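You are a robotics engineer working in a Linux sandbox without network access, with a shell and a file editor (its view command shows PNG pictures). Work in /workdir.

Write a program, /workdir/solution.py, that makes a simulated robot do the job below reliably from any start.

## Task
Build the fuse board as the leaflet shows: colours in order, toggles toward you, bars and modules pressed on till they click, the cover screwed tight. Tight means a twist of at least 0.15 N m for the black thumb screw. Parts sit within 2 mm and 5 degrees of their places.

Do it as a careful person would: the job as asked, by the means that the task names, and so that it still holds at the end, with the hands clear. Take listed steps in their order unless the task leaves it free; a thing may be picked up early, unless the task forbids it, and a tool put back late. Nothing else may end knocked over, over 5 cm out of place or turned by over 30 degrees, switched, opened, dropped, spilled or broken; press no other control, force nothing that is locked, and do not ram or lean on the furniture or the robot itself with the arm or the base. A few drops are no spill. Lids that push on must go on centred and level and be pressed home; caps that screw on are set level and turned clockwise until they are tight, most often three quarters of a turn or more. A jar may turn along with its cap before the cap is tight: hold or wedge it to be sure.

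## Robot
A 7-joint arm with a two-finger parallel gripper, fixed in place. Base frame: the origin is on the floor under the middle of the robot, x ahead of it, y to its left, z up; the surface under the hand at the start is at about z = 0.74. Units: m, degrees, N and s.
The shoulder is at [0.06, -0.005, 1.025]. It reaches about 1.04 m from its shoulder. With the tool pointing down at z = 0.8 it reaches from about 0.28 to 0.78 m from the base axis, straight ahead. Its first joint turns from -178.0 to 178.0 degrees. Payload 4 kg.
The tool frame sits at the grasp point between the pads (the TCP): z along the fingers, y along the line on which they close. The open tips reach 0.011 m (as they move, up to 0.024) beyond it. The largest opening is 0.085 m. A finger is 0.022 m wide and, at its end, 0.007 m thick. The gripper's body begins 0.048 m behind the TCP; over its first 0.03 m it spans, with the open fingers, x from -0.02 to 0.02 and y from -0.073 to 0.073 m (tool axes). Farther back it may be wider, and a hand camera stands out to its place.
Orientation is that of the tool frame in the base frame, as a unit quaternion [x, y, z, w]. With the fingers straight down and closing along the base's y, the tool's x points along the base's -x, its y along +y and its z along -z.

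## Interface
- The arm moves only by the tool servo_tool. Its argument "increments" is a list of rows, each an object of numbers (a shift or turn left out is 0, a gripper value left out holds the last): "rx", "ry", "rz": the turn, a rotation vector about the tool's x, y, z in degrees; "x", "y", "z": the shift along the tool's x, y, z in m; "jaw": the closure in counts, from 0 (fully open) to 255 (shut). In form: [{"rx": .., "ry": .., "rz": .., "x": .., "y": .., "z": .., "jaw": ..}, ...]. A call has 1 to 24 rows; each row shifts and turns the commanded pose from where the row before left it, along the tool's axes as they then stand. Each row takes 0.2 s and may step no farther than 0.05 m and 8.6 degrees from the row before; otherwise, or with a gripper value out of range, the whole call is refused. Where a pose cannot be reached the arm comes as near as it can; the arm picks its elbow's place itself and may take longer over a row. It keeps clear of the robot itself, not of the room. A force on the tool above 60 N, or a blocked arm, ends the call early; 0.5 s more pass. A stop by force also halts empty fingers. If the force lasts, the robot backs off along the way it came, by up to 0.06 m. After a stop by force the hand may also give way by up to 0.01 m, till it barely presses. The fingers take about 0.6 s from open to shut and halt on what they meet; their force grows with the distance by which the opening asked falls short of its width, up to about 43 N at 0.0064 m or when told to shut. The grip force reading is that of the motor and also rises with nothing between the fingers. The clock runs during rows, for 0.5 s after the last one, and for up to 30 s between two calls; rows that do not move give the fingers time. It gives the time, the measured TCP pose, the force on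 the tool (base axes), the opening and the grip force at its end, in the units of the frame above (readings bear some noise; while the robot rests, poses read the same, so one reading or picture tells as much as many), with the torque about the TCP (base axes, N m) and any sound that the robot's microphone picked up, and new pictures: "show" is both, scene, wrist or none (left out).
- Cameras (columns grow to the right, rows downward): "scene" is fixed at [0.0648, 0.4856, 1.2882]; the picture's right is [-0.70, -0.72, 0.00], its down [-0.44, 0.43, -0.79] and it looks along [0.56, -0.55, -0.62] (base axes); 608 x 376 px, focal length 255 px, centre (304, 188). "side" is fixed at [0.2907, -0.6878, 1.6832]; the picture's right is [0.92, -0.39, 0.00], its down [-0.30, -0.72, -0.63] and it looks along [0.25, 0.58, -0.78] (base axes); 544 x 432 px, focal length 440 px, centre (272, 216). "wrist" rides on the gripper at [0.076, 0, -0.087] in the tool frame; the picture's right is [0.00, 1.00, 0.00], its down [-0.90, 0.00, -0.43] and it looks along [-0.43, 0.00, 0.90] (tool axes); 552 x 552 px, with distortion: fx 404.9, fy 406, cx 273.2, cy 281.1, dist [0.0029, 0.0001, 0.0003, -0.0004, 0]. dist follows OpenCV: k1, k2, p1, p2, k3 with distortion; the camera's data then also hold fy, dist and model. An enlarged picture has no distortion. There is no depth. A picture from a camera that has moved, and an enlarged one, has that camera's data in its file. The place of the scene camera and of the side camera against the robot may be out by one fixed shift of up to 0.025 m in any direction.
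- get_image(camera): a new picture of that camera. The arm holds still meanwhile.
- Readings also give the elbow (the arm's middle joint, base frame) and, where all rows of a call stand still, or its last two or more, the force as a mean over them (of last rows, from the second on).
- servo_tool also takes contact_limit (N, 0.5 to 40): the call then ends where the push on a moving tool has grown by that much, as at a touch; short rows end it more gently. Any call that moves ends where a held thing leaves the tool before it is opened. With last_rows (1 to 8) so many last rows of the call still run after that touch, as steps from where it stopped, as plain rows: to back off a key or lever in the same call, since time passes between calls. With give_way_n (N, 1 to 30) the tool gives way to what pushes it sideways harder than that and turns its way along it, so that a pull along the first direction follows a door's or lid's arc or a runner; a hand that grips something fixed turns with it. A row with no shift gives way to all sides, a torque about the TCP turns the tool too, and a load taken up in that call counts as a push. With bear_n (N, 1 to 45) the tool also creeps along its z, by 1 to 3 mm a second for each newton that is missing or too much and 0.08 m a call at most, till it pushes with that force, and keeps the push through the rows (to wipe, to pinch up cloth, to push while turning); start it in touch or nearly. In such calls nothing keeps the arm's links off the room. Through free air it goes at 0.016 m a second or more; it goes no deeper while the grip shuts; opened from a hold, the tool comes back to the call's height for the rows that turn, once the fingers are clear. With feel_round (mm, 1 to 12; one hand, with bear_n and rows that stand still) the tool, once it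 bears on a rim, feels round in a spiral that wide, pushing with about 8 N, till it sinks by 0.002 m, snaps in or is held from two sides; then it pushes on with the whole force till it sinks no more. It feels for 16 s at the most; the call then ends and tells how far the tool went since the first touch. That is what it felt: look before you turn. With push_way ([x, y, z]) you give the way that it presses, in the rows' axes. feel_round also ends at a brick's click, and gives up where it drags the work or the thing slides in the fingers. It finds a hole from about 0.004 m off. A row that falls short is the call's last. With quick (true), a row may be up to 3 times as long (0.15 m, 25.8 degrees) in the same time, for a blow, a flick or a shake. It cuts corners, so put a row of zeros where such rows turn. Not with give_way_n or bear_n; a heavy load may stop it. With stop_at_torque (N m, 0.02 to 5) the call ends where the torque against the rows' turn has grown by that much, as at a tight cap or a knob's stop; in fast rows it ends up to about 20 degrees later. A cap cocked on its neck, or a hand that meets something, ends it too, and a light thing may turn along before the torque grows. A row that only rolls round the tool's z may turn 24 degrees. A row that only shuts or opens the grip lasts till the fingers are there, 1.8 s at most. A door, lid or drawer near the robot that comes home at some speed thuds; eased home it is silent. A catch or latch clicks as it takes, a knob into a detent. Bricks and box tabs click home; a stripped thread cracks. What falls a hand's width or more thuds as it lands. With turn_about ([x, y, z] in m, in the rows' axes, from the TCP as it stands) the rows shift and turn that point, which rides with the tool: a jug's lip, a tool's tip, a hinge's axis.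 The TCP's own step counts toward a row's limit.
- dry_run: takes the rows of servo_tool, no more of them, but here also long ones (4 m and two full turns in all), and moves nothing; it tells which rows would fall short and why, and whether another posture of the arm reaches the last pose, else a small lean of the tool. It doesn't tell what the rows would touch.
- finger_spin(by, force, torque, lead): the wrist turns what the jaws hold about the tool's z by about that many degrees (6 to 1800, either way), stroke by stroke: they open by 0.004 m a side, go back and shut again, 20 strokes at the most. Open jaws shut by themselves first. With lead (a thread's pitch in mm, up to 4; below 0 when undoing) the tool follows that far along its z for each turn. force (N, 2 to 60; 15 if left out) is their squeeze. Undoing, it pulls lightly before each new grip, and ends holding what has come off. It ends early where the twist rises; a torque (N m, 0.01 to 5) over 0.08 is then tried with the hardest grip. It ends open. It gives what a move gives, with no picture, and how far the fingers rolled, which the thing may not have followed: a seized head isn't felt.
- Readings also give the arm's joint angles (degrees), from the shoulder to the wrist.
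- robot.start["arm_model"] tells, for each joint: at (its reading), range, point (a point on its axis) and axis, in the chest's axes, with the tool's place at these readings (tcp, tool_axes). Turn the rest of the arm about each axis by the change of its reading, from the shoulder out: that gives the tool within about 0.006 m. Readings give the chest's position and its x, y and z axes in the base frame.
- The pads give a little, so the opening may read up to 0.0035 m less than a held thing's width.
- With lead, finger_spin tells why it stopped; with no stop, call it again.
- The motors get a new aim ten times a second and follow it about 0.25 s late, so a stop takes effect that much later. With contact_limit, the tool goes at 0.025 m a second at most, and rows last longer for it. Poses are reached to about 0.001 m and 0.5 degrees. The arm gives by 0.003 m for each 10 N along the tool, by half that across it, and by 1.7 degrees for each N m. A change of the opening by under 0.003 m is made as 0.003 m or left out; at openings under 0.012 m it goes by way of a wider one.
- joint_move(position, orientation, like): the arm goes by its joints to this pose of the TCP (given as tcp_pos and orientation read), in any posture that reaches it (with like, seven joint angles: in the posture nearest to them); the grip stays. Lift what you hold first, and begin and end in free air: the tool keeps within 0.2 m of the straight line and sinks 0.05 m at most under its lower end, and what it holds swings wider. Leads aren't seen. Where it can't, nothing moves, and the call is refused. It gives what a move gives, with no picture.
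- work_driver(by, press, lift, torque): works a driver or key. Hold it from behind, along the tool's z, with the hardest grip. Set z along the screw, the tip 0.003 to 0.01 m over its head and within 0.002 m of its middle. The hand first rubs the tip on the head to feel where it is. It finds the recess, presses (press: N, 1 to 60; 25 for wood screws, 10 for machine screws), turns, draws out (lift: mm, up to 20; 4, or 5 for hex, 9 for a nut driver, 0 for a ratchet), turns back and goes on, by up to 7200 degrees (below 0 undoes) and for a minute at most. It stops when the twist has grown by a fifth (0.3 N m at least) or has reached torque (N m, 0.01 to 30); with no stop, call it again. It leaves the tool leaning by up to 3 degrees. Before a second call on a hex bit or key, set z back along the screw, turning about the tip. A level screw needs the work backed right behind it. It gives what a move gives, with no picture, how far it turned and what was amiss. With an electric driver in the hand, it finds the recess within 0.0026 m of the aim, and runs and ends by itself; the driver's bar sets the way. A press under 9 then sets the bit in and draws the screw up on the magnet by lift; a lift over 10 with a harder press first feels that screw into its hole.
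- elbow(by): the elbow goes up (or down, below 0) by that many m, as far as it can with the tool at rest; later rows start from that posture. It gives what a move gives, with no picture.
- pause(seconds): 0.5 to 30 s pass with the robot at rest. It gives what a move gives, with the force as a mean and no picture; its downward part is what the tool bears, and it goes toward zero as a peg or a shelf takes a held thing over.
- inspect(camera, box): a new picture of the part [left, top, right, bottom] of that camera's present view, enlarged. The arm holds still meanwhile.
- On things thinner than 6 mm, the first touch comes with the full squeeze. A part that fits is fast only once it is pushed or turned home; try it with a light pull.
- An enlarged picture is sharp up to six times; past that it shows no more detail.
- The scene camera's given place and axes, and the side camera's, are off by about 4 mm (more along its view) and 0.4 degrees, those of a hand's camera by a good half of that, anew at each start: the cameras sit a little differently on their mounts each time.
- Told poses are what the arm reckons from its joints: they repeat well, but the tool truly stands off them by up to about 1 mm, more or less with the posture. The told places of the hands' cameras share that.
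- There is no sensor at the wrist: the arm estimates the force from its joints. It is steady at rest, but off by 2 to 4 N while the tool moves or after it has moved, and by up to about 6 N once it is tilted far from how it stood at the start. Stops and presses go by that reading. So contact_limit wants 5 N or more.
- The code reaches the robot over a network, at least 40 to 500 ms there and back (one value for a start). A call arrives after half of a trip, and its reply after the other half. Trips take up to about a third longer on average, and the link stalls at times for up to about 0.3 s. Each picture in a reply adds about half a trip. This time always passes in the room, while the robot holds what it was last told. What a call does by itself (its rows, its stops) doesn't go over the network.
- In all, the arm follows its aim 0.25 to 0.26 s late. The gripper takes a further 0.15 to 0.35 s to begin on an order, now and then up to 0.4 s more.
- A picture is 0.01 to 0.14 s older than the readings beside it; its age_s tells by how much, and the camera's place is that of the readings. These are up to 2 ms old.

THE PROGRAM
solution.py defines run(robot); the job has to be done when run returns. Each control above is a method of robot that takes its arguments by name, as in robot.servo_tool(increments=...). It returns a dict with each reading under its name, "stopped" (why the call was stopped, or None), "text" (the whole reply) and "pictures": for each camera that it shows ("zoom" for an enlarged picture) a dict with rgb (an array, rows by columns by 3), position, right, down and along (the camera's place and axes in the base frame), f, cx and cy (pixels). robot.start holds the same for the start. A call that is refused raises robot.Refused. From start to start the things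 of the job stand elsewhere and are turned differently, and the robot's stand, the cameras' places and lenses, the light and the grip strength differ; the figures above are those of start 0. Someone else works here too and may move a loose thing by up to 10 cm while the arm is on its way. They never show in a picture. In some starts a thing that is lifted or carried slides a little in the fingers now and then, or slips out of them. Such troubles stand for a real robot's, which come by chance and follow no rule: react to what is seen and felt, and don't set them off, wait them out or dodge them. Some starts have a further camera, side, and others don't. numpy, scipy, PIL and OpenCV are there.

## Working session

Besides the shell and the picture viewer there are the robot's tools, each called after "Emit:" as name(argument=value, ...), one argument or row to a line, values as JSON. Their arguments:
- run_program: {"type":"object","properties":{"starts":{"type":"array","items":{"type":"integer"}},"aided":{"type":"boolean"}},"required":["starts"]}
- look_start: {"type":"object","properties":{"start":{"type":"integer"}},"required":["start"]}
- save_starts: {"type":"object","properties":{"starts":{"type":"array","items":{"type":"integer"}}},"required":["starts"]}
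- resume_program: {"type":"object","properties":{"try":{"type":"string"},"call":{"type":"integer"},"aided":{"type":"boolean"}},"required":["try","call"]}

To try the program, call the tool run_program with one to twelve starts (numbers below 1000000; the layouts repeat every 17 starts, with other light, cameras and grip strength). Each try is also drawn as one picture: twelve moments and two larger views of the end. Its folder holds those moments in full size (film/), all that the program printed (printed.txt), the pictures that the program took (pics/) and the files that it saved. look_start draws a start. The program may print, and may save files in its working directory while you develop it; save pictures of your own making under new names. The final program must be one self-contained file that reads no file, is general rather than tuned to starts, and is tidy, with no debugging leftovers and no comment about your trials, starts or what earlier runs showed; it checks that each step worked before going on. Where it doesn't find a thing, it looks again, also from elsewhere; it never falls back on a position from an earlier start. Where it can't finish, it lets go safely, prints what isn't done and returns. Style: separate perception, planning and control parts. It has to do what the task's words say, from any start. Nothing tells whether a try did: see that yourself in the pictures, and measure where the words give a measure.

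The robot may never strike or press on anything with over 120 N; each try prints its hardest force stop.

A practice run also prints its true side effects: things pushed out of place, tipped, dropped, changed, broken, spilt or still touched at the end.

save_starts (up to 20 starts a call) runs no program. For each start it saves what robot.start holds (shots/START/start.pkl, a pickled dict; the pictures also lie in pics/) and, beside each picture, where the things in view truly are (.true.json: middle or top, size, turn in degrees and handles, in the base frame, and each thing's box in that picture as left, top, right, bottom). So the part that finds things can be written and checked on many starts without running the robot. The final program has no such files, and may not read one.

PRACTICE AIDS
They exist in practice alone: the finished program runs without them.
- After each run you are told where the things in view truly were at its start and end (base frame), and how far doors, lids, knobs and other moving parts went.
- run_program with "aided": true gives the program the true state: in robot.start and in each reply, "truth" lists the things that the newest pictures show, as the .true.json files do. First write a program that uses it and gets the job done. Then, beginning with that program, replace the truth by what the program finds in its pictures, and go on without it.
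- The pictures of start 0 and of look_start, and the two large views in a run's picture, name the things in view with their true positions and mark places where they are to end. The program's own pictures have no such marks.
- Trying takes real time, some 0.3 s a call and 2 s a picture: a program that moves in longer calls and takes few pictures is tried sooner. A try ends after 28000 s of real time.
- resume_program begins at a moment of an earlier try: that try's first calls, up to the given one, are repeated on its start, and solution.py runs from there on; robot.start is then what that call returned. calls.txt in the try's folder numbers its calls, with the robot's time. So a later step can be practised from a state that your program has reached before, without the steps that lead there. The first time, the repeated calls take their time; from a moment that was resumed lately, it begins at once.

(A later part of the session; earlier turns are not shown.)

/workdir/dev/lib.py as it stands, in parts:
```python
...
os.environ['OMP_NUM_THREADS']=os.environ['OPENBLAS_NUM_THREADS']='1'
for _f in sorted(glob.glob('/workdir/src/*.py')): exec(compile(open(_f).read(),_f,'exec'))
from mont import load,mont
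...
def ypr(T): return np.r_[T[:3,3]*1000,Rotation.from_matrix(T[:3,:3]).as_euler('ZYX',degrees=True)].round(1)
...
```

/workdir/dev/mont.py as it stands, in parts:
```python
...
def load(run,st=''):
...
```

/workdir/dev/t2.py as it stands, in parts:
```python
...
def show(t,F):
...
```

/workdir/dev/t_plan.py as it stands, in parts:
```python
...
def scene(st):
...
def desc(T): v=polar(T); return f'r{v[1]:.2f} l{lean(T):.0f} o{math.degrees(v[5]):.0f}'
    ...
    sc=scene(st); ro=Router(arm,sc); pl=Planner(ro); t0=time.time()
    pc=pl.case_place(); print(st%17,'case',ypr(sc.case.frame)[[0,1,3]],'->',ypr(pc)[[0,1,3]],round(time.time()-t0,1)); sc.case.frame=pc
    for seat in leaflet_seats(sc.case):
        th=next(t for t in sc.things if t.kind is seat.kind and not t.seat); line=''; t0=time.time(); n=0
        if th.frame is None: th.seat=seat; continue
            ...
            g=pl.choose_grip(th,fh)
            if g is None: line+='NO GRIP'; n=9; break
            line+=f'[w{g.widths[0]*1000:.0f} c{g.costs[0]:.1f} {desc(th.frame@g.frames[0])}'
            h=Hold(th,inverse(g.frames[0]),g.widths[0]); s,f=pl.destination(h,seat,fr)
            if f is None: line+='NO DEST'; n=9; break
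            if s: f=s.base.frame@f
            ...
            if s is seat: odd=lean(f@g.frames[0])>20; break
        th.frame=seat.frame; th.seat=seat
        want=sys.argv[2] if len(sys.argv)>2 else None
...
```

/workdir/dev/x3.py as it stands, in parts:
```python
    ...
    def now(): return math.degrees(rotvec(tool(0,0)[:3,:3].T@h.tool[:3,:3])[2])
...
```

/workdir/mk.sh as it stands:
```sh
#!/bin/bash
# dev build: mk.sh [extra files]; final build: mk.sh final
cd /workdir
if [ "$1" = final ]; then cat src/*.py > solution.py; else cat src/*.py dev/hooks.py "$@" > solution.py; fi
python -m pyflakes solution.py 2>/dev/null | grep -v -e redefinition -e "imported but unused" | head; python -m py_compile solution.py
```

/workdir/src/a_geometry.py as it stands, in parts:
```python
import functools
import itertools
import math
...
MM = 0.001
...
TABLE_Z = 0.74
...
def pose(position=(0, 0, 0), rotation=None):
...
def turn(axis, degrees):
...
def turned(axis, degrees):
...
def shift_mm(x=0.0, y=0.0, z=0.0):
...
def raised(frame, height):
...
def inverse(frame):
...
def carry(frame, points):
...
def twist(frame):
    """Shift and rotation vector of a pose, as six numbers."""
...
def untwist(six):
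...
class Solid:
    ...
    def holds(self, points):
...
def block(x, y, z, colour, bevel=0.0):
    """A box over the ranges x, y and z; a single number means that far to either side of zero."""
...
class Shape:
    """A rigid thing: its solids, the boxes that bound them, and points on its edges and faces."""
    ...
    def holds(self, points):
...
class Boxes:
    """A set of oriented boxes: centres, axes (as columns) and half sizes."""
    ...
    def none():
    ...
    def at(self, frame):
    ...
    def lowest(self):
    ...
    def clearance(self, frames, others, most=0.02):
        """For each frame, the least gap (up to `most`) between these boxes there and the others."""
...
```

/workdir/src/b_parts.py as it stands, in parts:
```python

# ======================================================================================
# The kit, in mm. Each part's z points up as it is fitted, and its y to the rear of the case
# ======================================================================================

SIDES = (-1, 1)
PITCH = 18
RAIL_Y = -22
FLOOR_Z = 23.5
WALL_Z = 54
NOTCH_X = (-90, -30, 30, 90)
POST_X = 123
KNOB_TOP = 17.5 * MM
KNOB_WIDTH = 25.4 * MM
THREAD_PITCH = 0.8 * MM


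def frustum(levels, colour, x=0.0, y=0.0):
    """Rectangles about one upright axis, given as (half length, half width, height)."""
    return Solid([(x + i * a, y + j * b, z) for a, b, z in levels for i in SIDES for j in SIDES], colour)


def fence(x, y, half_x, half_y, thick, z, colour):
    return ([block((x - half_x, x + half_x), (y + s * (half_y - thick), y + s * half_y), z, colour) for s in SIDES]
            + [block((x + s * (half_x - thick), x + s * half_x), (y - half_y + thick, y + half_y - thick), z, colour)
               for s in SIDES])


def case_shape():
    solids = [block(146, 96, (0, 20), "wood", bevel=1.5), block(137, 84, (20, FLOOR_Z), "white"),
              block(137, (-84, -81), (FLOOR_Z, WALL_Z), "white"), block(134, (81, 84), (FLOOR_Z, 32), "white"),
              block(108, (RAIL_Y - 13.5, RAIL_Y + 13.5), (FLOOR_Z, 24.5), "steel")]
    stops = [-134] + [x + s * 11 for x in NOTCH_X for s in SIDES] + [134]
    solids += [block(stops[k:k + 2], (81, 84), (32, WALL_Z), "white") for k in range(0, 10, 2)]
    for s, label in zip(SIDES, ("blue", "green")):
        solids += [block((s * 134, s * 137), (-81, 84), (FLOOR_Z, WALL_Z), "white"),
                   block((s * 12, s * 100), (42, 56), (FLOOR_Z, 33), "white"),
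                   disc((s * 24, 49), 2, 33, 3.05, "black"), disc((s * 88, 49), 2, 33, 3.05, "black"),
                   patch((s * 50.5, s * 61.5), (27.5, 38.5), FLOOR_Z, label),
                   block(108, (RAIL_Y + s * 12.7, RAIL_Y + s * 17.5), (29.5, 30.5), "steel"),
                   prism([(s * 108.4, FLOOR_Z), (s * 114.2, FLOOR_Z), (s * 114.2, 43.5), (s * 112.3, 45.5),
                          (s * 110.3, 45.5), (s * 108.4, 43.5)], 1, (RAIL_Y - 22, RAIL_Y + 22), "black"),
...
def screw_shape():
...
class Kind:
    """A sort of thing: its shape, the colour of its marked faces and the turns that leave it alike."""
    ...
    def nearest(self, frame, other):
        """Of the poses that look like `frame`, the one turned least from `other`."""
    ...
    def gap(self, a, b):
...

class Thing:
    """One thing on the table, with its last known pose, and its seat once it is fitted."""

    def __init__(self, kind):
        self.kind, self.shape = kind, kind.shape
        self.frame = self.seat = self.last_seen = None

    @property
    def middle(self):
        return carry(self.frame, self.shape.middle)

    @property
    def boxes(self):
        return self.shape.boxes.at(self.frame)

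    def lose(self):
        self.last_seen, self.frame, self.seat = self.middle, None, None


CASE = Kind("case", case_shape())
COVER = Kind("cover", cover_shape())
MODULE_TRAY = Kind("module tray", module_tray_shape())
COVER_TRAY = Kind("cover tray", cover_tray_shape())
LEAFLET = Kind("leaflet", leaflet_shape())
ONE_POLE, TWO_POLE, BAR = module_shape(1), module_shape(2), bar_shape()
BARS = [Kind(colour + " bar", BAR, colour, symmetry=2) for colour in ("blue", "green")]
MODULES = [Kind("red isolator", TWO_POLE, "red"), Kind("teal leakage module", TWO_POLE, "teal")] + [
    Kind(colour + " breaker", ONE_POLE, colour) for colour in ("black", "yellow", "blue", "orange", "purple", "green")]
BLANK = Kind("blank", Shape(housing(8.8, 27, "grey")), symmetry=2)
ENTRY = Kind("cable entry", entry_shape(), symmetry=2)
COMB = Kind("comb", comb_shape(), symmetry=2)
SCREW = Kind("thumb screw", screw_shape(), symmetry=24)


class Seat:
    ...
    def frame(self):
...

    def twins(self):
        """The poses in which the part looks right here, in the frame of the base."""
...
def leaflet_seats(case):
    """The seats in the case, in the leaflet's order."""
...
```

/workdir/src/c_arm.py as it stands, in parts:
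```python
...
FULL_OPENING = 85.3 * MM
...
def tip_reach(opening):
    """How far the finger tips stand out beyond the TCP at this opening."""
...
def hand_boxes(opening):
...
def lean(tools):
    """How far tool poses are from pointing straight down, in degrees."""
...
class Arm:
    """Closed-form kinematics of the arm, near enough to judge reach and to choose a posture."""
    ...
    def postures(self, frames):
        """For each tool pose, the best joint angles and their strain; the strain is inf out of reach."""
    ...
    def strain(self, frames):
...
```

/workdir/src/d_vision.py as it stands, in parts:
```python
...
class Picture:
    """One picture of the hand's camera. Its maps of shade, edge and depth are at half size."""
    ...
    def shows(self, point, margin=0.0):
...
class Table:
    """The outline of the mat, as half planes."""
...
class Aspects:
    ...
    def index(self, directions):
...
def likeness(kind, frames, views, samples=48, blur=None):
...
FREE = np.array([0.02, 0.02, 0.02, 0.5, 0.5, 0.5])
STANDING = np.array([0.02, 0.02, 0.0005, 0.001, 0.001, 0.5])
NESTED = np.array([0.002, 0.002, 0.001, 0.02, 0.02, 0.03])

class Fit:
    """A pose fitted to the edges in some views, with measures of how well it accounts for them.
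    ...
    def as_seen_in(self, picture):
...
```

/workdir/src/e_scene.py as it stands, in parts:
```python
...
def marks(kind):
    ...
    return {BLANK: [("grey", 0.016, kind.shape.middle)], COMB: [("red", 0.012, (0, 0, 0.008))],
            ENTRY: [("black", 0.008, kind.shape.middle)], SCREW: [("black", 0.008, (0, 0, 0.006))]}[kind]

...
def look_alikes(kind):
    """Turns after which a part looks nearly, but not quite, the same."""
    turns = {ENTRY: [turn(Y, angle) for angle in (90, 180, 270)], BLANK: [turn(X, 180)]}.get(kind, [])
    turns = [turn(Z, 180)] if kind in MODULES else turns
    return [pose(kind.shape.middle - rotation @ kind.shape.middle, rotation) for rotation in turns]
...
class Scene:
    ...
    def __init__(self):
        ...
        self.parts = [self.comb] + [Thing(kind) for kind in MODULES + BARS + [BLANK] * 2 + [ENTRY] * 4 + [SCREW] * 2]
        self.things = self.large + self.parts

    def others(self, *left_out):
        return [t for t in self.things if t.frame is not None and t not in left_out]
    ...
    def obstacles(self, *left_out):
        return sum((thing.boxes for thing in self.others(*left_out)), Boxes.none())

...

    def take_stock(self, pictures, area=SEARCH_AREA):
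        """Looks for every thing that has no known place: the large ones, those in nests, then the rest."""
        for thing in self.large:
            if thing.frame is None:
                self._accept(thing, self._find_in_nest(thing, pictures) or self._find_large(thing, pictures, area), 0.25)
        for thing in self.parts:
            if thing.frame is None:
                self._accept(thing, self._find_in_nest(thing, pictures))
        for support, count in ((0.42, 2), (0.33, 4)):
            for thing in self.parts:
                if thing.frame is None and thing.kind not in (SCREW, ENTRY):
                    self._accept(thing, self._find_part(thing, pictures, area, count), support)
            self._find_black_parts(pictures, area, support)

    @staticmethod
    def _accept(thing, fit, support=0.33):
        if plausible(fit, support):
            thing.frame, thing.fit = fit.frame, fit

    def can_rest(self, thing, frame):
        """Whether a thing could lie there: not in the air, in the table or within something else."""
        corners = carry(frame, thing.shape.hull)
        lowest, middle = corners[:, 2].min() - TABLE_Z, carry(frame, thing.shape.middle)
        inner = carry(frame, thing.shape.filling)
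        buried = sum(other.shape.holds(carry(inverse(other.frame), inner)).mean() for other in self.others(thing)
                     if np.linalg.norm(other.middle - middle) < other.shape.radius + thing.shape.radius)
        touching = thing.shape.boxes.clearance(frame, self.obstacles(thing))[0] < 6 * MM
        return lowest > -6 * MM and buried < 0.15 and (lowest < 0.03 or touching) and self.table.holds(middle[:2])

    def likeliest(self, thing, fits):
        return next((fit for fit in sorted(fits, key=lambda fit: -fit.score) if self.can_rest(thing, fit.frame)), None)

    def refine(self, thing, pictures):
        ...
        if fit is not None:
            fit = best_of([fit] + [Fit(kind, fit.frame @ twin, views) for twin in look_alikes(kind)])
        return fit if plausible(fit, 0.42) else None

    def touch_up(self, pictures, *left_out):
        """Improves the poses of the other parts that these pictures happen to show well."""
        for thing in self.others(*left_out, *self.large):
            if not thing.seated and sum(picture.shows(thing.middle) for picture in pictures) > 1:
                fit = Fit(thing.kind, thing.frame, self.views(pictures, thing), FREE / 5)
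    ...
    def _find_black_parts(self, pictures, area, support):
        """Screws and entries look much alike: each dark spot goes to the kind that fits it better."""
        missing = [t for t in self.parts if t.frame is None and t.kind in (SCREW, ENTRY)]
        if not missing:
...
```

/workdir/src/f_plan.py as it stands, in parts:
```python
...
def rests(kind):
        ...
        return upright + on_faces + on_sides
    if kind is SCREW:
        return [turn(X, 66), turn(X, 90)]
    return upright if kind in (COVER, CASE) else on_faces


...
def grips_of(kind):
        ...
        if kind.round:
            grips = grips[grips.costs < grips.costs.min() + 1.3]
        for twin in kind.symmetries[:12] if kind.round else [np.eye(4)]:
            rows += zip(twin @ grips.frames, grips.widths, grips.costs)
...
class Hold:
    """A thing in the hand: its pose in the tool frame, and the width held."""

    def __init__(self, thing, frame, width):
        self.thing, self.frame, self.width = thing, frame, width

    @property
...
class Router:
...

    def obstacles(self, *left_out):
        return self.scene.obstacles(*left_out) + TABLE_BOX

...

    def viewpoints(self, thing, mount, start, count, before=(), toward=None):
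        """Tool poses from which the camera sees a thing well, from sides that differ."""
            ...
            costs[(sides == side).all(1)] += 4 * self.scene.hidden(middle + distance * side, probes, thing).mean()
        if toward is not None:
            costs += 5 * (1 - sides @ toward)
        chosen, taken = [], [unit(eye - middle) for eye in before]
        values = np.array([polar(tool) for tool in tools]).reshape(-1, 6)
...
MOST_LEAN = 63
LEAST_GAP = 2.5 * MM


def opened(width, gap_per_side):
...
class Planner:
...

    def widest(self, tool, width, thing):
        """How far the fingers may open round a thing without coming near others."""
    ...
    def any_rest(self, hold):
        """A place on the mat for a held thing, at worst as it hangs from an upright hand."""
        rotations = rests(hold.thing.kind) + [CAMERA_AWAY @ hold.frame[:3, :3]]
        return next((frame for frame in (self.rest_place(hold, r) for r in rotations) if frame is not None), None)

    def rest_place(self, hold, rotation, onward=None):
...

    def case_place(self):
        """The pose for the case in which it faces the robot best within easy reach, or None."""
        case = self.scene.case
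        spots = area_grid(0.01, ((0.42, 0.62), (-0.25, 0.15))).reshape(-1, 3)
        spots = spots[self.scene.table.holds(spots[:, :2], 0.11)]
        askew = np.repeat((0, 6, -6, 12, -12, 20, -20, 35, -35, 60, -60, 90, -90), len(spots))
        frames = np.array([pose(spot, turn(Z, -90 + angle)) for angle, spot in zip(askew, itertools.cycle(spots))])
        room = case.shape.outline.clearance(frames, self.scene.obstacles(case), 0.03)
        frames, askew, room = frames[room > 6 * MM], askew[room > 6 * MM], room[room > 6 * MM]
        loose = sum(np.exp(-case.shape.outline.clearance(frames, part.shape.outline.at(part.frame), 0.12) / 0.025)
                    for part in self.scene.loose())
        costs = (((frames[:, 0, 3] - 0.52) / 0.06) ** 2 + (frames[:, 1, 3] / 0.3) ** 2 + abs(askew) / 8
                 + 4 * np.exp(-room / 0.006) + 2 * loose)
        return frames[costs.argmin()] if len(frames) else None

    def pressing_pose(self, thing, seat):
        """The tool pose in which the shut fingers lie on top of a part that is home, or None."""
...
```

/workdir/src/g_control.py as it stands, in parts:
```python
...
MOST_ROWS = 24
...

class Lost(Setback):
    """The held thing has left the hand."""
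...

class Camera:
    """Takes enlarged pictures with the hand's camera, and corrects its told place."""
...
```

```bash
cd /workdir; cat > /tmp/s.py <<'E'
__name__='x'; exec(open('/workdir/dev/t_plan.py').read())
start=pickle.load(open('/workdir/shots/0/start.pkl','rb')); arm=Arm(start)
sc=scene(int(sys.argv[1])); ro=Router(arm,sc); pl=Planner(ro); sc.case.frame=pl.case_place(); th=sc.comb; seats=leaflet_seats(sc.case); seat=seats[16]
for s in seats[:16]:
    t=next(t for t in sc.things if t.kind is s.kind and not t.seat); t.seat=s; t.frame=s.frame
G=grips_of(COMB); R=pl.rest_costs(th,G); st=pl.stands(COMB)[0]; print(ypr(st.frame))
S=pl.seat_costs(th,G,seat)[0]
ang=np.degrees(np.arctan2(G.frames[:,1,2],-G.frames[:,2,2])).round(); cam=np.sign(G.frames[:,1,0]*G.frames[:,2,2]-G.frames[:,2,0]*G.frames[:,1,2])
for a in (15,30,45,60):
  for c in (1,-1):
    m=(ang==a)&(G.widths==0.03)&(cam==c)
    print(a,c,m.sum(),G.costs[m].min().round(1),(R[:,m]+G.costs[m]).min(1),(S[m]+G.costs[m]).min().round(1),end=' ')
    for tw in st.twins():
        T=st.base.frame@tw@G.frames[m]; print('|',desc(T[0]),arm.strain(T).min().round(1),(hand_boxes(0.03).clearance(T,ro.obstacles(th)).max()*1000).round(1),end=' ')
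    print()
E
python /tmp/s.py 17;  python /tmp/s.py 31
```

```text
[568.5 297.5 758.5 -90.1   0.    0. ]
15 1 37 1.0 [ inf  inf 2.61] 2.3 | r0.58 l15 o-149 0.0 3.1 | r0.59 l15 o30 0.0 6.0 
15 -1 37 1.0 [ inf  inf 2.56] 2.2 | r0.58 l15 o31 0.0 3.1 | r0.59 l15 o-150 0.5 6.0 
30 1 36 1.1 [ inf 5.91  inf] 5.5 | r0.58 l30 o-149 0.0 0.1 | r0.60 l30 o30 1.4 5.5 
30 -1 36 1.1 [inf inf inf] 6.1 | r0.58 l30 o31 0.0 0.1 | r0.60 l30 o-150 2.0 5.5 
45 1 31 1.2 [ inf 3.23  inf] inf | r0.57 l45 o-149 0.0 -2.7 | r0.61 l45 o30 inf 5.3 
45 -1 31 1.2 [ inf 3.23  inf] inf | r0.57 l45 o31 0.5 -2.7 | r0.61 l45 o-150 inf 5.3 
60 1 19 1.3 [inf 3.2 inf] inf | r0.57 l60 o-148 0.0 -5.4 | r0.61 l60 o29 inf -2.2 
60 -1 19 1.3 [inf 3.2 inf] inf | r0.57 l60 o32 1.4 -5.4 | r0.61 l60 o-151 inf 2.8 
[469.3 198.3 758.4 -89.3  -0.    0. ]
15 1 37 1.0 [ inf  inf 1.16] 2.2 | r0.45 l15 o-155 0.1 17.1 | r0.46 l15 o25 0.0 17.1 
15 -1 37 1.0 [inf inf 1.3] 2.2 | r0.45 l15 o25 0.1 17.1 | r0.46 l15 o-155 0.5 17.1 
30 1 36 1.1 [ inf 5.91 1.63] 5.0 | r0.44 l30 o-154 0.1 17.3 | r0.47 l30 o24 0.0 17.3 
30 -1 36 1.1 [ inf  inf 2.07] 5.1 | r0.44 l30 o26 0.3 17.3 | r0.47 l30 o-156 0.7 17.3 
45 1 31 1.2 [ inf 3.23 2.53] inf | r0.44 l45 o-154 1.2 18.3 | r0.47 l45 o24 0.0 18.3 
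45 -1 31 1.2 [ inf 3.23 3.36] inf | r0.44 l45 o26 2.2 18.3 | r0.47 l45 o-156 0.9 18.3 
60 1 19 1.3 [inf 3.2 inf] inf | r0.43 l60 o-154 inf 7.1 | r0.48 l60 o24 inf -2.2 
60 -1 19 1.3 [inf 3.2 inf] inf | r0.43 l60 o26 inf 17.6 | r0.48 l60 o-156 inf 17.6 
```

```bash
cd /workdir; cat > dev/ed.py <<'E'
def sub(p,a,b,cnt=1):
    s=open(p).read(); assert a in s,(p,a); open(p,'w').write(s.replace(a,b,cnt))
def between(p,a,b,new):
    s=open(p).read(); i=s.index(a); j=s.index(b,i) if b else len(s); open(p,'w').write(s[:i]+new+s[j:])
G,B,A,V,E,F,C,H=['/workdir/src/'+n+'.py' for n in 'a_geometry b_parts c_arm d_vision e_scene f_plan g_control h_job'.split()]
E
python - <<'EOF'
exec(open('/workdir/dev/ed.py').read())
between(B,'class Thing:','CASE = Kind','''class Thing:
    """One thing on the table, with its last known pose. Once it has a seat, it moves with the seat's base."""

    def __init__(self, kind, frame=None):
        self.kind, self.shape, self._pose = kind, kind.shape, frame
        self.seat = self.last_seen = None

    @property
    def frame(self):
        base = np.eye(4) if self.seat is None else self.seat.base.frame
        return None if base is None or self._pose is None else base @ self._pose

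    @frame.setter
    def frame(self, frame):
        self._pose = frame if self.seat is None else inverse(self.seat.base.frame) @ frame

    @property
    def middle(self):
        return carry(self.frame, self.shape.middle)

    @property
    def boxes(self):
        return self.shape.boxes.at(self.frame)

    def settle(self, seat, place):
        self.seat, self._pose = seat, place

    def lose(self):
        self.last_seen = self.middle
        self.seat = self._pose = None


''')
sub(B,'SCREW = Kind("thumb screw", screw_shape(), symmetry=24)\n','SCREW = Kind("thumb screw", screw_shape(), symmetry=24)\nSPOT = Kind("spot", Shape([block(125, 125, (0, 60), "anything")], 0.1))\n')

# ---- scene
sub(E,'''        return sum((thing.boxes for thing in self.others(*left_out)), Boxes.none())''',
'''        """The boxes of all known things but these, and what is seated in them."""
        return sum((t.boxes for t in self.others(*left_out) if not (t.seat and t.seat.base in left_out)), Boxes.none())''')
sub(E,'''    def obstacles(self''','''    def missing(self, things):
        return [t for t in things if t.frame is None and t.seat is None]

    def obstacles(self''')
between(E,'    def take_stock','    def can_rest','''    def take_stock(self, pictures, area=SEARCH_AREA):
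        """Looks for every thing that has no known place: the large ones, those in nests, then the rest."""
        for thing in self.missing(self.large):
            self._accept(thing, self._find_in_nest(thing, pictures) or self._find_large(thing, pictures, area), 0.25)
        for thing in self.missing(self.parts):
            self._accept(thing, self._find_in_nest(thing, pictures))
        for support, count in ((0.42, 2), (0.33, 4)):
            for thing in self.missing(self.parts):
                if thing.kind not in (SCREW, ENTRY):
                    self._accept(thing, self._find_part(thing, pictures, area, count), support)
            self._find_black_parts(pictures, area, support)

    def review(self, pictures, area):
        """Takes stock afresh of what is missing, and of what the pictures do not show where it was."""
        doubted = {}
        for thing in self.others():
            if thing.seat is None and sum(picture.shows(thing.middle) for picture in pictures) > 1:
                large = thing in self.large
                fit = Fit(thing.kind, thing.frame, self.views(pictures, thing), (STANDING if large else FREE) / 5)
                if fit.sight > 0.8 and not plausible(fit, 0.25 if large else 0.4):
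                    doubted[thing], thing.frame = thing.frame, None
        self.take_stock(pictures, area)
        for thing in self.missing(doubted):
            thing.frame = doubted[thing]

    @staticmethod
    def _accept(thing, fit, support=0.33):
        if plausible(fit, support):
            thing.frame = fit.frame

''')
sub(E,'''        for thing in self.others(*left_out, *self.large):
            if not thing.seated and sum(''','''        for thing in self.loose(*left_out):
            if sum(''')
sub(E,"missing = [t for t in self.parts if t.frame is None and t.kind in (SCREW, ENTRY)]","missing = [t for t in self.missing(self.parts) if t.kind in (SCREW, ENTRY)]")
sub(E,'''    turns = {ENTRY: [turn(Y, angle) for angle in (90, 180, 270)], BLANK: [turn(X, 180)]}.get(kind, [])
''','''    if kind is SCREW:
        return [shift_mm(z=22.5) @ turned(X, 180)]
    turns = {ENTRY: [turn(Y, angle) for angle in (90, 180, 270)], BLANK: [turn(X, 180)]}.get(kind, [])
''')
sub(E,'SCREW: [("black", 0.008, (0, 0, 0.006))]','SCREW: [("black", 0.008, (0, 0, 0.011))]')
sub(E,'''            fit = best_of([fit] + [Fit(kind, fit.frame @ twin, views) for twin in look_alikes(kind)])
''','''            fit = self.likeliest(thing, [fit] + [Fit(kind, fit.frame @ twin, views) for twin in look_alikes(kind)])
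''')
sub(E,'''    def touch_up(self''','''    def in_hand(self, hold, picture):
        """Fits a held thing, which may have slid or turned between the pads; None if it does not show."""
        kind, views = hold.thing.kind, self.views([picture], hold.thing)
        pads = picture.tool @ pose((0, 0, 0.01))

        def slid(x, z, angle=0):
            return pads @ shift_mm(x, 0, z) @ turned(Y, angle) @ inverse(pads) @ picture.tool @ hold.frame

        fit = best_of([Fit(kind, slid(x, z), views, IN_HAND, pads) for x, z in ((0, 0), (2.5, 0), (-2.5, 0), (0, 3))])
        if not plausible(fit, 0.55):
            frames = np.array([slid(*values) for values in itertools.product(range(-14, 15, 2), range(-6, 21, 2), range(-40, 41, 8))])
            likeliest = distinct(kind, frames, likeness(kind, frames, views, 96, 1.5 * MM), 6, 3 * MM)
            other = best_of([Fit(kind, frame, views, IN_HAND, pads) for frame in frames[likeliest]])
            fit = other if other.score > fit.score + 0.15 else fit
        return fit if fit.support > 0.3 and fit.agreement > 0.3 else None

    def touch_up(self''')
sub(V,"NESTED = np.array","IN_HAND = np.array([0.004, 0.0003, 0.004, 0.01, 0.1, 0.01])\nBARELY_MOVED = np.array([0.003, 0.003, 0.0006, 0.002, 0.002, 0.02])\nNESTED = np.array")

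# ---- plan
sub(F,"return [turn(X, 66), turn(X, 90)]","return upright + [turn(X, 66), turn(X, 90)]")
sub(F,'''            grips = grips[grips.costs < grips.costs.min() + 1.3]
        for twin in kind.symmetries[:12] if''','''            grips = grips[grips.costs < grips.costs.min() + 0.9]
        for twin in kind.symmetries[:12:2] if''')
sub(F,'''    """A thing in the hand: its pose in the tool frame, and the width held."""

    def __init__(self, thing, frame, width):
        self.thing, self.frame, self.width = thing, frame, width
''','''    """A thing in the hand: its pose in the tool frame, the width held, and where it was taken from."""

    def __init__(self, thing, frame, width):
        self.thing, self.frame, self.width, self.origin = thing, frame, width, thing.frame
''')
sub(F,'''    def widest(self''','''    def blocker(self, thing, seat):
        """A loose part that is in the way of all routes of a thing to its seat, or None."""
        places = [thing.middle] + [stand.frame[:3, 3] for stand in self.stands(thing.kind)]
        distances = {part: np.linalg.norm(part.middle - places, axis=1).min() for part in self.scene.loose(thing)}
        frames = {part: part.frame for part in sorted(distances, key=distances.get)[:4] if distances[part] < 0.2}
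        try:
            for part in frames:
                part.frame = None
                if self.choose_grip(thing, self.outlook(thing, seat)[1]) is not None:
                    return part
        finally:
            for part, frame in frames.items():
                part.frame = frame
        return None

    def widest(self''')
sub(F,'''        """A place on the mat for a held thing, at worst as it hangs from an upright hand."""
        rotations = rests(hold.thing.kind) + [CAMERA_AWAY @ hold.frame[:3, :3]]
        return next((frame for frame in (self.rest_place(hold, r) for r in rotations) if frame is not None), None)
''','''        """A place on the mat for a held thing, at worst where it was taken from."""
        places = (self.rest_place(hold, rotation) for rotation in rests(hold.thing.kind) + [hold.origin[:3, :3]])
        return next((frame for frame in places if frame is not None), hold.origin)
''')
between(F,'    def case_place(self)','    def pressing_pose','''    def case_place(self):
        """The pose in which the case faces the robot best within easy reach; None if it stands as well now."""
        case = self.scene.case
        spots = area_grid(0.01, ((0.42, 0.62), (-0.25, 0.15))).reshape(-1, 3)
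        spots = spots[self.scene.table.holds(spots[:, :2], 0.11)]
        frames = np.array([pose(spot, rotation) for rotation in (turn(Z, -90 + askew) for askew in ASKEW) for spot in spots])
        room = case.shape.outline.clearance(frames, self.scene.obstacles(case), 0.03)
        frames, room = np.r_[[case.frame], frames[room > 6 * MM]], np.r_[0.03, room[room > 6 * MM]]
        loose = sum(np.exp(-case.shape.outline.clearance(frames, part.shape.outline.at(part.frame), 0.12) / 0.025)
                    for part in self.scene.loose())
        askew = np.degrees(np.arccos(np.clip(frames[:, 0, 1], -1, 1)))
        costs = (((frames[:, 0, 3] - 0.52) / 0.06) ** 2 + (frames[:, 1, 3] / 0.3) ** 2 + askew / 8
                 + 4 * np.exp(-room / 0.006) + 2 * loose)
        return frames[costs.argmin()] if costs.min() < costs[0] - 1.2 else None

''')
sub(F,"LEAST_GAP = 2.5 * MM\n","LEAST_GAP = 2.5 * MM\nASKEW = (0, 6, -6, 12, -12, 20, -20, 35, -35, 60, -60, 90, -90)\n")
sub(F,'''    def viewpoints(self, thing, mount, start, count, before=(), toward=None):''','''    def viewpoints(self, thing, mount, start, count, before=()):''')
sub(F,'''        if toward is not None:
            costs += 5 * (1 - sides @ toward)
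''','')

# ---- control
between(C,'class Lost','class Camera','''class Slid(Setback):
    """The held thing has moved so far in the fingers that its way has to be planned afresh."""


class Hand:
    """Moves the tool by poses, and keeps the latest readings."""

    def __init__(self, robot):
        self.robot, self.hold, self.clicks = robot, None, 0
        self._note(robot.start)
        self.aim = self.tool

    def _note(self, reply):
        self.tool = pose(reply["tcp_pos"], Rotation.from_quat(reply["orientation"]).as_matrix())
        self.opening, self.stopped = reply["gripper_width"], reply.get("stopped")
        self.clicks += any(word in str(reply.get("heard")) for word in ("snap", "click"))
        if self.hold:
            self.hold.thing.frame = self.tool @ self.hold.frame

    def _call(self, control, **arguments):
        try:
            self._note(control(**arguments))
        except self.robot.Refused as refusal:
            self.aim = self.tool
            raise Setback(f"the robot refused a move ({refusal})") from refusal
        if self.stopped:
            self.aim = self.tool
        if self.hold and self.opening < self.hold.width - 5.5 * MM:
            self.hold.thing.lose()
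            self.hold = None
            raise Setback("it slipped out of the fingers")
        return not self.stopped

    def servo(self, tools, opening=None, **options):
        """Steps through commanded poses; False if the arm was stopped."""
        for first in range(0, len(tools), MOST_ROWS):
            rows = []
            for tool in tools[first:first + MOST_ROWS]:
                step = twist(inverse(self.aim) @ tool)
                rows.append(dict(zip(("x", "y", "z", "rx", "ry", "rz"), np.r_[step[:3], np.degrees(step[3:])].tolist())))
                self.aim = tool
            if opening is not None:
                rows[0]["jaw"] = int(np.clip(round((FULL_OPENING - opening) / JAW_STEP), 0, 255))
            if not self._call(self.robot.servo_tool, increments=rows, **options):
                return False
        return True

    def anchor(self):
        """In free air the commanded pose is close to the measured one; True if it was thought to be."""
        distance, angle = gap(self.aim, self.tool)
        if distance > 2 * MM or angle > 1:
            self.aim = self.tool
        return self.aim is not self.tool

    def line(self, goal, step=0.015, **options):
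        """Goes straight to a commanded pose."""
        start = self.aim
        change = twist(inverse(start) @ goal)
        count = math.ceil(max(np.linalg.norm(change[:3]) / step, np.linalg.norm(change[3:]) / 0.1, 1e-3))
        return self.servo([start @ untwist(change * (k + 1) / count) for k in range(count)], **options)

    def lower(self, distance, limit, step=0.004):
        """Goes down until something pushes back; True if nothing did."""
        return self.line(raised(self.aim, -distance), step, contact_limit=limit)

    def bear(self, force, rows=8, **options):
        """Pushes straight down with a force."""
        self.servo([self.aim] * rows, bear_n=force, push_way=(-self.tool[2, :3]).tolist(), **options)
        self.aim = self.tool

    def steer(self, goal, stages, limit=8.0):
        """Goes to a goal in stages, each of which takes out some of the error that the last one left."""
        way = goal[:3, 3] - self.tool[:3, 3]
        offset = np.eye(4)
        for k in range(1, stages + 1):
            mark = pose(way * (k / stages - 1)) @ goal
            if not self.line(mark @ offset, 0.004, contact_limit=limit):
                return False
            offset = untwist(0.6 * twist(inverse(self.tool) @ mark)) @ offset
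        return True

    def follow(self, corners, opening=None, pace=1.0):
        """Travels by way of the corners of a route; False if it did not get to the last one."""
        starts = [self.aim] + corners[:-1]
        tools = np.concatenate([sweep(a, b, 0.034 * pace, 7.5 * pace, eased=True) for a, b in zip(starts, corners)])
        if not self.servo(tools, opening):
            return False
        if not self.anchor() and gap(self.tool, corners[-1])[0] < 0.02:
            self.line(corners[-1], 0.008)
            self.anchor()
        distance, angle = gap(self.tool, corners[-1])
        return distance < 4 * MM and angle < 2.5

    def jump(self, goal, joints):
        """Goes by the joints, which also sets the arm's posture."""
        self.aim = goal
        self._call(self.robot.joint_move, position=goal[:3, 3].tolist(), like=joints.tolist(),
                   orientation=Rotation.from_matrix(goal[:3, :3]).as_quat().tolist())

    def roll(self, angle, **options):
        """Turns about the tool's axis."""
        count = max(1, math.ceil(abs(angle) / 23))
        return self.servo([self.aim @ turned(Z, angle * (k + 1) / count) for k in range(count)], **options)

    def twist_tight(self, angle, torque):
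        """Turns what is between the fingers by an angle at most; True if it held against the torque."""
        self._call(self.robot.finger_spin, by=float(angle), force=20, torque=torque, lead=THREAD_PITCH / MM)
        self.aim = self.tool
        return "torque asked" in str(self.stopped)

    def set_opening(self, opening):
        self.servo([self.aim], opening)


''')
open(H,'w').write('''

# ======================================================================================
# Control: going, looking and handling
# ======================================================================================

STAND_OFF = 0.035


class Worker:
    """Looks for things, takes them up and sets them down."""

    def __init__(self, robot):
        self.hand, self.arm, self.scene = Hand(robot), Arm(robot.start), Scene()
        self.camera, self.router = Camera(self.hand), Router(self.arm, self.scene)
        self.planner = Planner(self.router)
        self.sweeps = 0

    # ---- going

    def travel(self, goal, opening=None, tolerance=0.0):
        """Goes by a clear way; if the arm falls short, it takes up a fresh posture and tries once more."""
        hand = self.hand
        heavy = bool(hand.hold) and hand.hold.thing.kind is CASE
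        for last in (heavy, True):
            corners = self.router.route(hand.aim, goal, max(hand.opening, opening or 0), hand.hold, low=heavy)
            if corners is None:
                raise Setback("there is no clear way")
            if hand.follow(corners, opening, 0.5 if heavy else 1.0) or gap(hand.tool, goal)[0] < tolerance:
                return
            if hand.stopped or last:
                raise Setback(hand.stopped or "the arm fell short")
            self.stretch(goal)

    def stretch(self, toward):
        """Rises well clear of everything, and brings the arm into its easiest posture there."""
        self.withdraw()
        bearing, *_, roll = polar(toward)
        rest = unpolar([bearing, 0.42, 1.06, 0, 0, np.clip(roll, -1.6, 1.6)])[0]
        self.hand.follow([self.router.via(self.hand.aim, 1.0, 0.5), rest])
        self.hand.jump(rest, self.arm.postures(rest)[0][0])

    def withdraw(self):
        """Rises until the hand, and what it holds, is above all things on the table."""
        hand = self.hand
        boxes = hand_boxes(FULL_OPENING) + (hand.hold.boxes if hand.hold else Boxes.none())
        rise = CRUISE_Z - boxes.at(hand.aim).lowest()
        if rise > 0:
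            first = raised(hand.aim, min(rise, 0.02))
            hand.follow([first, self.router.via(first, hand.aim[2, 3] + rise + MM, 1)])
        hand.anchor()

    def overhead(self, bearing, radius, height, slant):
        """The tool pose that has the camera at this place, looking down and outward by the slant."""
        camera = pose(turn(Z, bearing) @ (radius, 0, height) + ARM_AXIS, turn(Z, bearing) @ turn(Y, -slant) @ np.c_[-Y, -X, -Z])
        return camera @ inverse(self.camera.mount)

    # ---- looking

    def sweep_table(self):
        """Pictures of the whole table, taken from other places each time."""
        hand = self.hand
        side = 1 if hand.tool[1, 3] > 0 else -1
        aside, inward = ((0, 0), (11, 0.05), (-11, 0.1))[self.sweeps % 3]
        self.sweeps += 1
        stations = ([(side * bearing + aside, 0.44 - inward / 2, 1.17, 3) for bearing in (45, 22, 0, -22, -45)]
                    + [(side * bearing + aside, 0.69 - inward, 1.15, 150 * inward) for bearing in (-42, -21, 0, 21, 42)]
                    + [(aside, 0.56, 1.17, 26)])
        first = self.overhead(*stations[0])
        hand.jump(first, self.arm.postures(first)[0][0])
        pictures = []
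        for station in stations:
            hand.follow([self.overhead(*station)], FULL_OPENING)
            pictures.append(self.camera.snap())
        return pictures

    def survey(self):
        """Gets to know the camera and the table, and takes stock of what is on it."""
        camera, scene = self.camera, self.scene
        pictures = self.sweep_table()
        camera.gains = colour_gains(pictures)
        self.calibrate()
        pictures = [Picture(p.rgb, p.frame @ camera.correction, p.focal, p.centre, p.tool, p.opening, camera.gains) for p in pictures]
        grid, bare = mat_map(pictures[:-1])
        scene.table = Table(grid[bare][:, :2])
        scene.take_stock(pictures)
        if scene.missing(scene.things):
            scene.review(pictures + self.sweep_table(), SEARCH_AREA)

    def calibrate(self):
        """Finds the camera's true place from the finger pads."""
        for bearing in (0, 25, -25):
            self.hand.follow(list(unpolar([math.radians(bearing), 0.36, 0.95, 0, 0, 0])), 0.045)
            self.hand.set_opening(0.045)
            correction = camera_correction(self.camera.snap(carry(self.hand.tool, (0, 0, 0.005)), 0.04))
            if correction is not None:
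                self.camera.correction = correction
                return

    def look_at(self, thing, count, before=()):
        """Close pictures of a thing from sides that differ, also from those of earlier pictures."""
        pictures = []
        for tool in self.router.viewpoints(thing, self.camera.mount, self.hand.aim, count, [p.eye for p in before]):
            self.travel(tool, FULL_OPENING, tolerance=0.03)
            pictures.append(self.camera.snap(thing.middle, thing.shape.radius + 0.018))
        return pictures

    def look_for(self, thing):
        """Looks round where a thing was last seen, and then over the whole table."""
        if thing.last_seen is not None:
            spot, pictures = Thing(SPOT, pose((*thing.last_seen[:2], TABLE_Z))), []
            thing.last_seen = None
            for reach in (0.14, 0.24):
                pictures += self.look_at(spot, 3, pictures)
                self.scene.review(pictures, around(spot.middle, reach))
                if any(t.kind is thing.kind and t.seat is None for t in self.scene.others()):
                    return
        self.stretch(self.hand.aim)
        self.scene.review(self.sweep_table(), SEARCH_AREA)

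    def examine(self, thing, count=2):
        """Finds a thing's pose from close pictures, with more of them if in doubt; returns the pictures."""
        pictures = []
        for more in (count, 2):
            pictures += self.look_at(thing, more, pictures)
            fit = self.scene.refine(thing, pictures)
            if plausible(fit, 0.55) and thing.kind.gap(fit.frame, thing.frame)[1] < 15:
                break
        if fit is None:
            thing.lose()
            raise Setback("it is not where it was")
        thing.frame = fit.frame
        self.scene.touch_up(pictures, thing)
        return pictures

    def check_hold(self, radius=0.0):
        """Finds how the held thing sits in the fingers now; returns the picture."""
        hold = self.hand.hold
        thing, before = hold.thing, hold.frame
        picture = self.camera.snap(thing.middle, max(thing.shape.radius + 0.012, radius))
        fit = self.scene.in_hand(hold, picture)
        if fit is None:
            raise Setback("it does not sit in the fingers as it should")
        thing.frame = fit.as_seen_in(picture)
        hold.frame = inverse(picture.tool) @ thing.frame
        distance, angle = gap(inverse(before), inverse(hold.frame))
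        if distance > 3.5 * MM or angle > 6:
            raise Slid("it slid in the fingers")
        return picture

    # ---- handling

    def last_look(self, thing, pictures):
        """From just above a thing: its pose as seen from there, or None if it does not seem to be there."""
        picture = self.camera.snap(thing.middle, thing.shape.radius + 0.012)
        views = self.scene.views(pictures + [picture], thing)
        fit = Fit(thing.kind, thing.frame, views, FREE / 4)
        alone = Fit(thing.kind, fit.as_seen_in(picture), views[-1:], NESTED / 4, reaches=(0.8, 0.5))
        if alone.sight > 0.15 and (alone.support < 0.33 or alone.agreement < 0.3):
            return None
        thing.frame = fit.frame
        return fit.as_seen_in(picture)

    def pick(self, thing, grip, pictures):
        """Takes a thing by a grip, and lifts it a little."""
        hand, frame, width = self.hand, grip.frames[0], grip.widths[0]
        opening = self.planner.widest(thing.frame @ frame, width, thing)
        self.travel(backed(thing.frame @ frame, STAND_OFF), opening)
        seen = self.last_look(thing, pictures)
        if seen is None:
            before = thing.frame
            self.withdraw()
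            self.examine(thing)
            if gap(before, thing.frame, thing.shape.middle)[0] > 2 * MM or thing.kind.gap(before, thing.frame)[1] > 4:
                raise Setback("it has been moved")
            seen = before
            self.travel(backed(seen @ frame, STAND_OFF), opening)
        tool = seen @ frame
        there = self.scoop(tool) if opening - width < 3 * MM else self.reach(tool)
        if there:
            hand.set_opening(max(width - 8 * MM, 0))
        if not there or not -4 * MM < hand.opening - width < 2.5 * MM:
            self.back_off(opening)
            raise Setback("the fingers did not get hold of it")
        held = inverse(hand.tool) @ seen
        held[1, 3] = inverse(frame)[1, 3]
        hand.hold = Hold(thing, held, width)
        if thing.kind is CASE:
            hand.line(raised(hand.aim, 0.012), 0.006)
        elif not hand.line(raised(hand.aim, 0.03), 0.005, contact_limit=20):
            self.let_go()
            raise Setback("it is caught on something")

    def reach(self, tool):
        """Brings the open fingers down round a thing; False if something kept them from it."""
        hand = self.hand
        hand.line(backed(tool, 0.026), 0.005, contact_limit=12)
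        return hand.steer(tool, 2) or gap(hand.tool, tool)[0] < 2 * MM or hand.steer(tool, 1, 10)

    def scoop(self, tool):
        """Gets the fingers round a thing that barely fits: one finger goes down beside it and pushes it along."""
        hand = self.hand
        pivot = pose((0, FULL_OPENING / 2, tip_reach(FULL_OPENING)))

        def canted(aside, angle):
            return tool @ pose((0, aside, 0)) @ pivot @ turned(X, angle) @ inverse(pivot)

        hand.line(backed(canted(3 * MM, 10), 0.025), 0.005)
        if not hand.steer(canted(3 * MM, 10), 2) and gap(hand.tool, canted(3 * MM, 10))[0] > 2.5 * MM:
            return False
        offset = hand.aim @ inverse(canted(3 * MM, 10))
        steps = [(1, 10), (-1, 10), (-2.5, 10), (-3, 8), (-3.5, 6), (-4, 4), (-4.5, 2), (-5, 0)]
        hand.servo([offset @ canted(aside * MM, angle) for aside, angle in steps], contact_limit=10)
        return gap(hand.tool, tool)[1] < 3.5

    def put_down(self, frame, check=True):
        """Lowers the held thing to a pose until it touches, and lets go."""
        hand, hold = self.hand, self.hand.hold
        height = 0.012 if hold.thing.kind is CASE else 0.03
        self.travel(raised(frame @ inverse(hold.frame), height))
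        if check:
            self.check_hold()
        tool = frame @ inverse(hold.frame)
        if hand.line(raised(tool, 4 * MM), 0.004, contact_limit=10):
            hand.lower(0.011, 6, 0.8 * MM)
        if check and hand.tool[2, 3] - tool[2, 3] > 6 * MM:
            self.scene.strays.append(Thing(hold.thing.kind, frame))
            raise Setback("something is in the way")
        self.let_go()

    def let_go(self):
        hand, hold = self.hand, self.hand.hold
        hand.hold = None
        self.back_off(self.planner.widest(hand.tool, hold.width, hold.thing))

    def back_off(self, opening):
        self.hand.set_opening(opening)
        self.hand.line(backed(self.hand.aim, STAND_OFF), 0.01)
        self.hand.anchor()
        self.withdraw()

    def get_clear(self):
        """After a setback: sets down what is held, and brings the hand into free air."""
        hand = self.hand
        for _ in range(3):
            with contextlib.suppress(Setback):
                self.withdraw()
                if hand.hold:
                    self.put_down(self.planner.any_rest(hand.hold), check=False)
                return
        with contextlib.suppress(Setback):
            if hand.hold:
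                hand.lower(hand.hold.thing.boxes.lowest() - TABLE_Z + 5 * MM, 6)
                self.let_go()


# ======================================================================================
# The job
# ======================================================================================

MOST_ATTEMPTS = 12
TIGHT_TORQUE = 0.33


class Builder(Worker):
    """Builds the board, step by step."""

    def __init__(self, robot):
        super().__init__(robot)
        self.seats = leaflet_seats(self.scene.case)
        self.shunned, self.failures = [], collections.Counter()
        self.in_work = self.from_rest = None

    def steps(self):
        """The leaflet's steps in their order. Each is called until it tells that it is done."""
        fits = [(f"fit the {seat.kind.name}", functools.partial(self.fill, seat)) for seat in self.seats]
        turning = [("stand the case facing the robot", self.square_case)]
        first_module = next(k for k, seat in enumerate(self.seats) if seat.kind in MODULES)
        return turning + fits[:first_module] + turning + fits[first_module:] + [
            ("tighten the thumb screw", functools.partial(self.tighten, seat)) for seat in self.seats if seat.kind is SCREW]

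    def build(self):
        """Returns the names of the steps that are not done."""
        steps = [("look the table over", lambda: self.survey() or True)] + self.steps()
        for k, (name, step) in enumerate(steps):
            if not self.persist(name, step):
                return [name for name, _ in steps[k:]]
        return []

    def persist(self, name, step):
        self.shunned, self.in_work = [], None
        for _ in range(MOST_ATTEMPTS):
            try:
                if step():
                    return True
            except Setback as setback:
                print(f"Could not {name} yet: {setback}.")
                self.failures[self.in_work] += 1
                if not isinstance(setback, Slid) or self.hand.hold.thing.kind is CASE:
                    self.get_clear()
        self.get_clear()
        return False

    # ---- the case

    def find_case(self):
        case = self.scene.case
        if case.frame is None:
            self.look_for(case)
            if case.frame is None:
                raise Setback("the case is not to be seen")
            self.examine(case, 3)
        return case

    def square_case(self):
        """Carries the case by its rail to where it faces the robot, unless it stands well already."""
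        case = self.find_case()
        if self.in_work is None and any(thing.seat for thing in self.scene.parts) and self.planner.case_place() is None:
            return True
        pictures = self.examine(case, 3)
        place = self.planner.case_place()
        if place is None or self.failures[case] > 3:
            return True
        self.in_work = case
        grip = self.planner.choose_grip(case, self.planner.hand_costs(place, grips_of(CASE), self.router.obstacles(case)))
        if grip is None:
            return True
        self.pick(case, grip, pictures)
        self.put_down(place)
        return False

    # ---- from the table to the hand

    def spare(self, kind):
        """The loose thing of a kind that promises the least trouble."""
        things = [t for t in self.scene.things if t.kind is kind and t.seat is None]
        if all(t.frame is None for t in things):
            self.look_for(max(things, key=lambda t: t.last_seen is not None))
        known = [t for t in things if t.frame is not None]
        if not known:
            raise Setback("it is not to be seen")
        return min(known, key=lambda t: (self.failures[t] // 2, t is not self.in_work, t.frame[2, 2] < 0.95, t.middle[0]))

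    def take(self, seat):
        """Picks up a part for a seat, or else moves what keeps the hand from it; True if it holds the part."""
        thing = self.in_work = self.spare(seat.kind)
        pictures = self.examine(thing, 3 if thing.kind in (ENTRY, SCREW) else 2)
        self.from_rest, from_hand = self.planner.outlook(thing, seat)
        grip = self.planner.choose_grip(thing, from_hand, self.shunned)
        if grip is None:
            self.set_aside(self.planner.blocker(thing, seat) or thing)
            return False
        self.shunned.append(thing.frame @ grip.frames[0])
        self.pick(thing, grip, pictures)
        self.check_hold()
        return True

    def set_aside(self, thing):
        pictures = self.examine(thing)
        grip = self.planner.choose_grip(thing, self.planner.rest_costs(thing, grips_of(thing.kind)).min(0), self.shunned)
        if grip is None:
            raise Setback(f"the hand cannot get at the {thing.kind.name}")
        self.shunned.append(thing.frame @ grip.frames[0])
        self.pick(thing, grip, pictures)
        self.put_down(self.planner.any_rest(self.hand.hold), check=False)

    # ---- from the hand to the seat

    def fill(self, seat):
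        """Brings a part one move nearer to its seat; True once it is home."""
        self.find_case()
        if self.hand.hold is None and not self.take(seat):
            return False
        thing = self.hand.hold.thing
        target, place = self.planner.destination(self.hand.hold, seat, self.from_rest)
        if target is None:
            self.put_down(place)
            return False
        clicked = self.insert(target, place)
        self.let_go()
        if target is not seat:
            return False
        self.confirm(thing, seat, place, clicked)
        return True

    def line_up(self, seat, place):
        """Hovers with the held thing over its place, and looks at both; returns the tool pose for home."""
        hand, hold, base = self.hand, self.hand.hold, seat.base
        self.travel(raised(base.frame @ place @ inverse(hold.frame), seat.depth + 0.012))
        picture = self.check_hold(0.06)
        guide = self.scene.cover if seat.kind is SCREW else base
        fit = Fit(guide.kind, guide.frame, self.scene.views([picture], guide), BARELY_MOVED, base.frame @ place)
        if fit.support < 0.25 and self.failures[base, seat] < 2:
            self.failures[base, seat] += 1
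            base.lose()
            raise Setback(f"the {base.kind.name} is not where it was")
        base_frame = fit.as_seen_in(picture) @ (inverse(guide.seat.place) if guide.seat else np.eye(4))
        return base_frame @ place @ inverse(hold.frame)

    def insert(self, seat, place):
        """Slides the held thing into a seat and presses it; True if it clicked."""
        hand = self.hand
        for attempt in range(3):
            home, clicks = self.line_up(seat, place), hand.clicks
            hand.line(raised(home, seat.depth + 0.008), 0.004, contact_limit=10)
            hand.steer(raised(home, seat.depth + 0.001), 2)
            if self.slide_in(seat, home, feel_round=attempt > 0):
                for force in (seat.force, seat.force + 12) if seat.force else ():
                    if hand.clicks == clicks:
                        hand.bear(force)
                if hand.clicks > clicks or attempt or not seat.force:
                    hand.bear(2, 5)
                    return hand.clicks > clicks
            hand.line(raised(hand.aim, home[2, 3] + seat.depth + 0.012 - hand.tool[2, 3]), 0.005)
            hand.anchor()
        raise Setback("it does not go in")

    def slide_in(self, seat, home, feel_round):
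        """Lowers the held thing as far as it goes freely; True if that is far enough."""
        hand = self.hand
        for limit in (7, 11, 7)[:2 + feel_round]:
            hand.lower(hand.tool[2, 3] - home[2, 3] + 5 * MM, limit, 0.003)
            if hand.tool[2, 3] - home[2, 3] < seat.catch:
                return True
            if feel_round and limit > 7:
                hand.bear(9, feel_round=3)
        return False

    def glance(self, thing, seat):
        """A part's pose in the frame of its base, from one picture of both; None if it does not show."""
        picture = self.camera.snap(thing.middle, max(thing.shape.radius + 0.02, 0.06))
        part = Fit(thing.kind, thing.frame, self.scene.views([picture], thing), FREE / 8)
        base = Fit(CASE, seat.base.frame, self.scene.views([picture], seat.base), BARELY_MOVED / 3, thing.frame)
        return inverse(base.as_seen_in(picture)) @ part.as_seen_in(picture) if plausible(part, 0.4) else None

    def confirm(self, thing, seat, place, clicked):
        """Sees that a part which has been let go is home, and presses it from above if it has not clicked."""
        thing.frame = seat.base.frame @ place
        seen = self.glance(thing, seat)
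        if seen is None or not seat.holds(seen, 0.8) or (seat.force and not clicked):
            self.examine(thing, 3)
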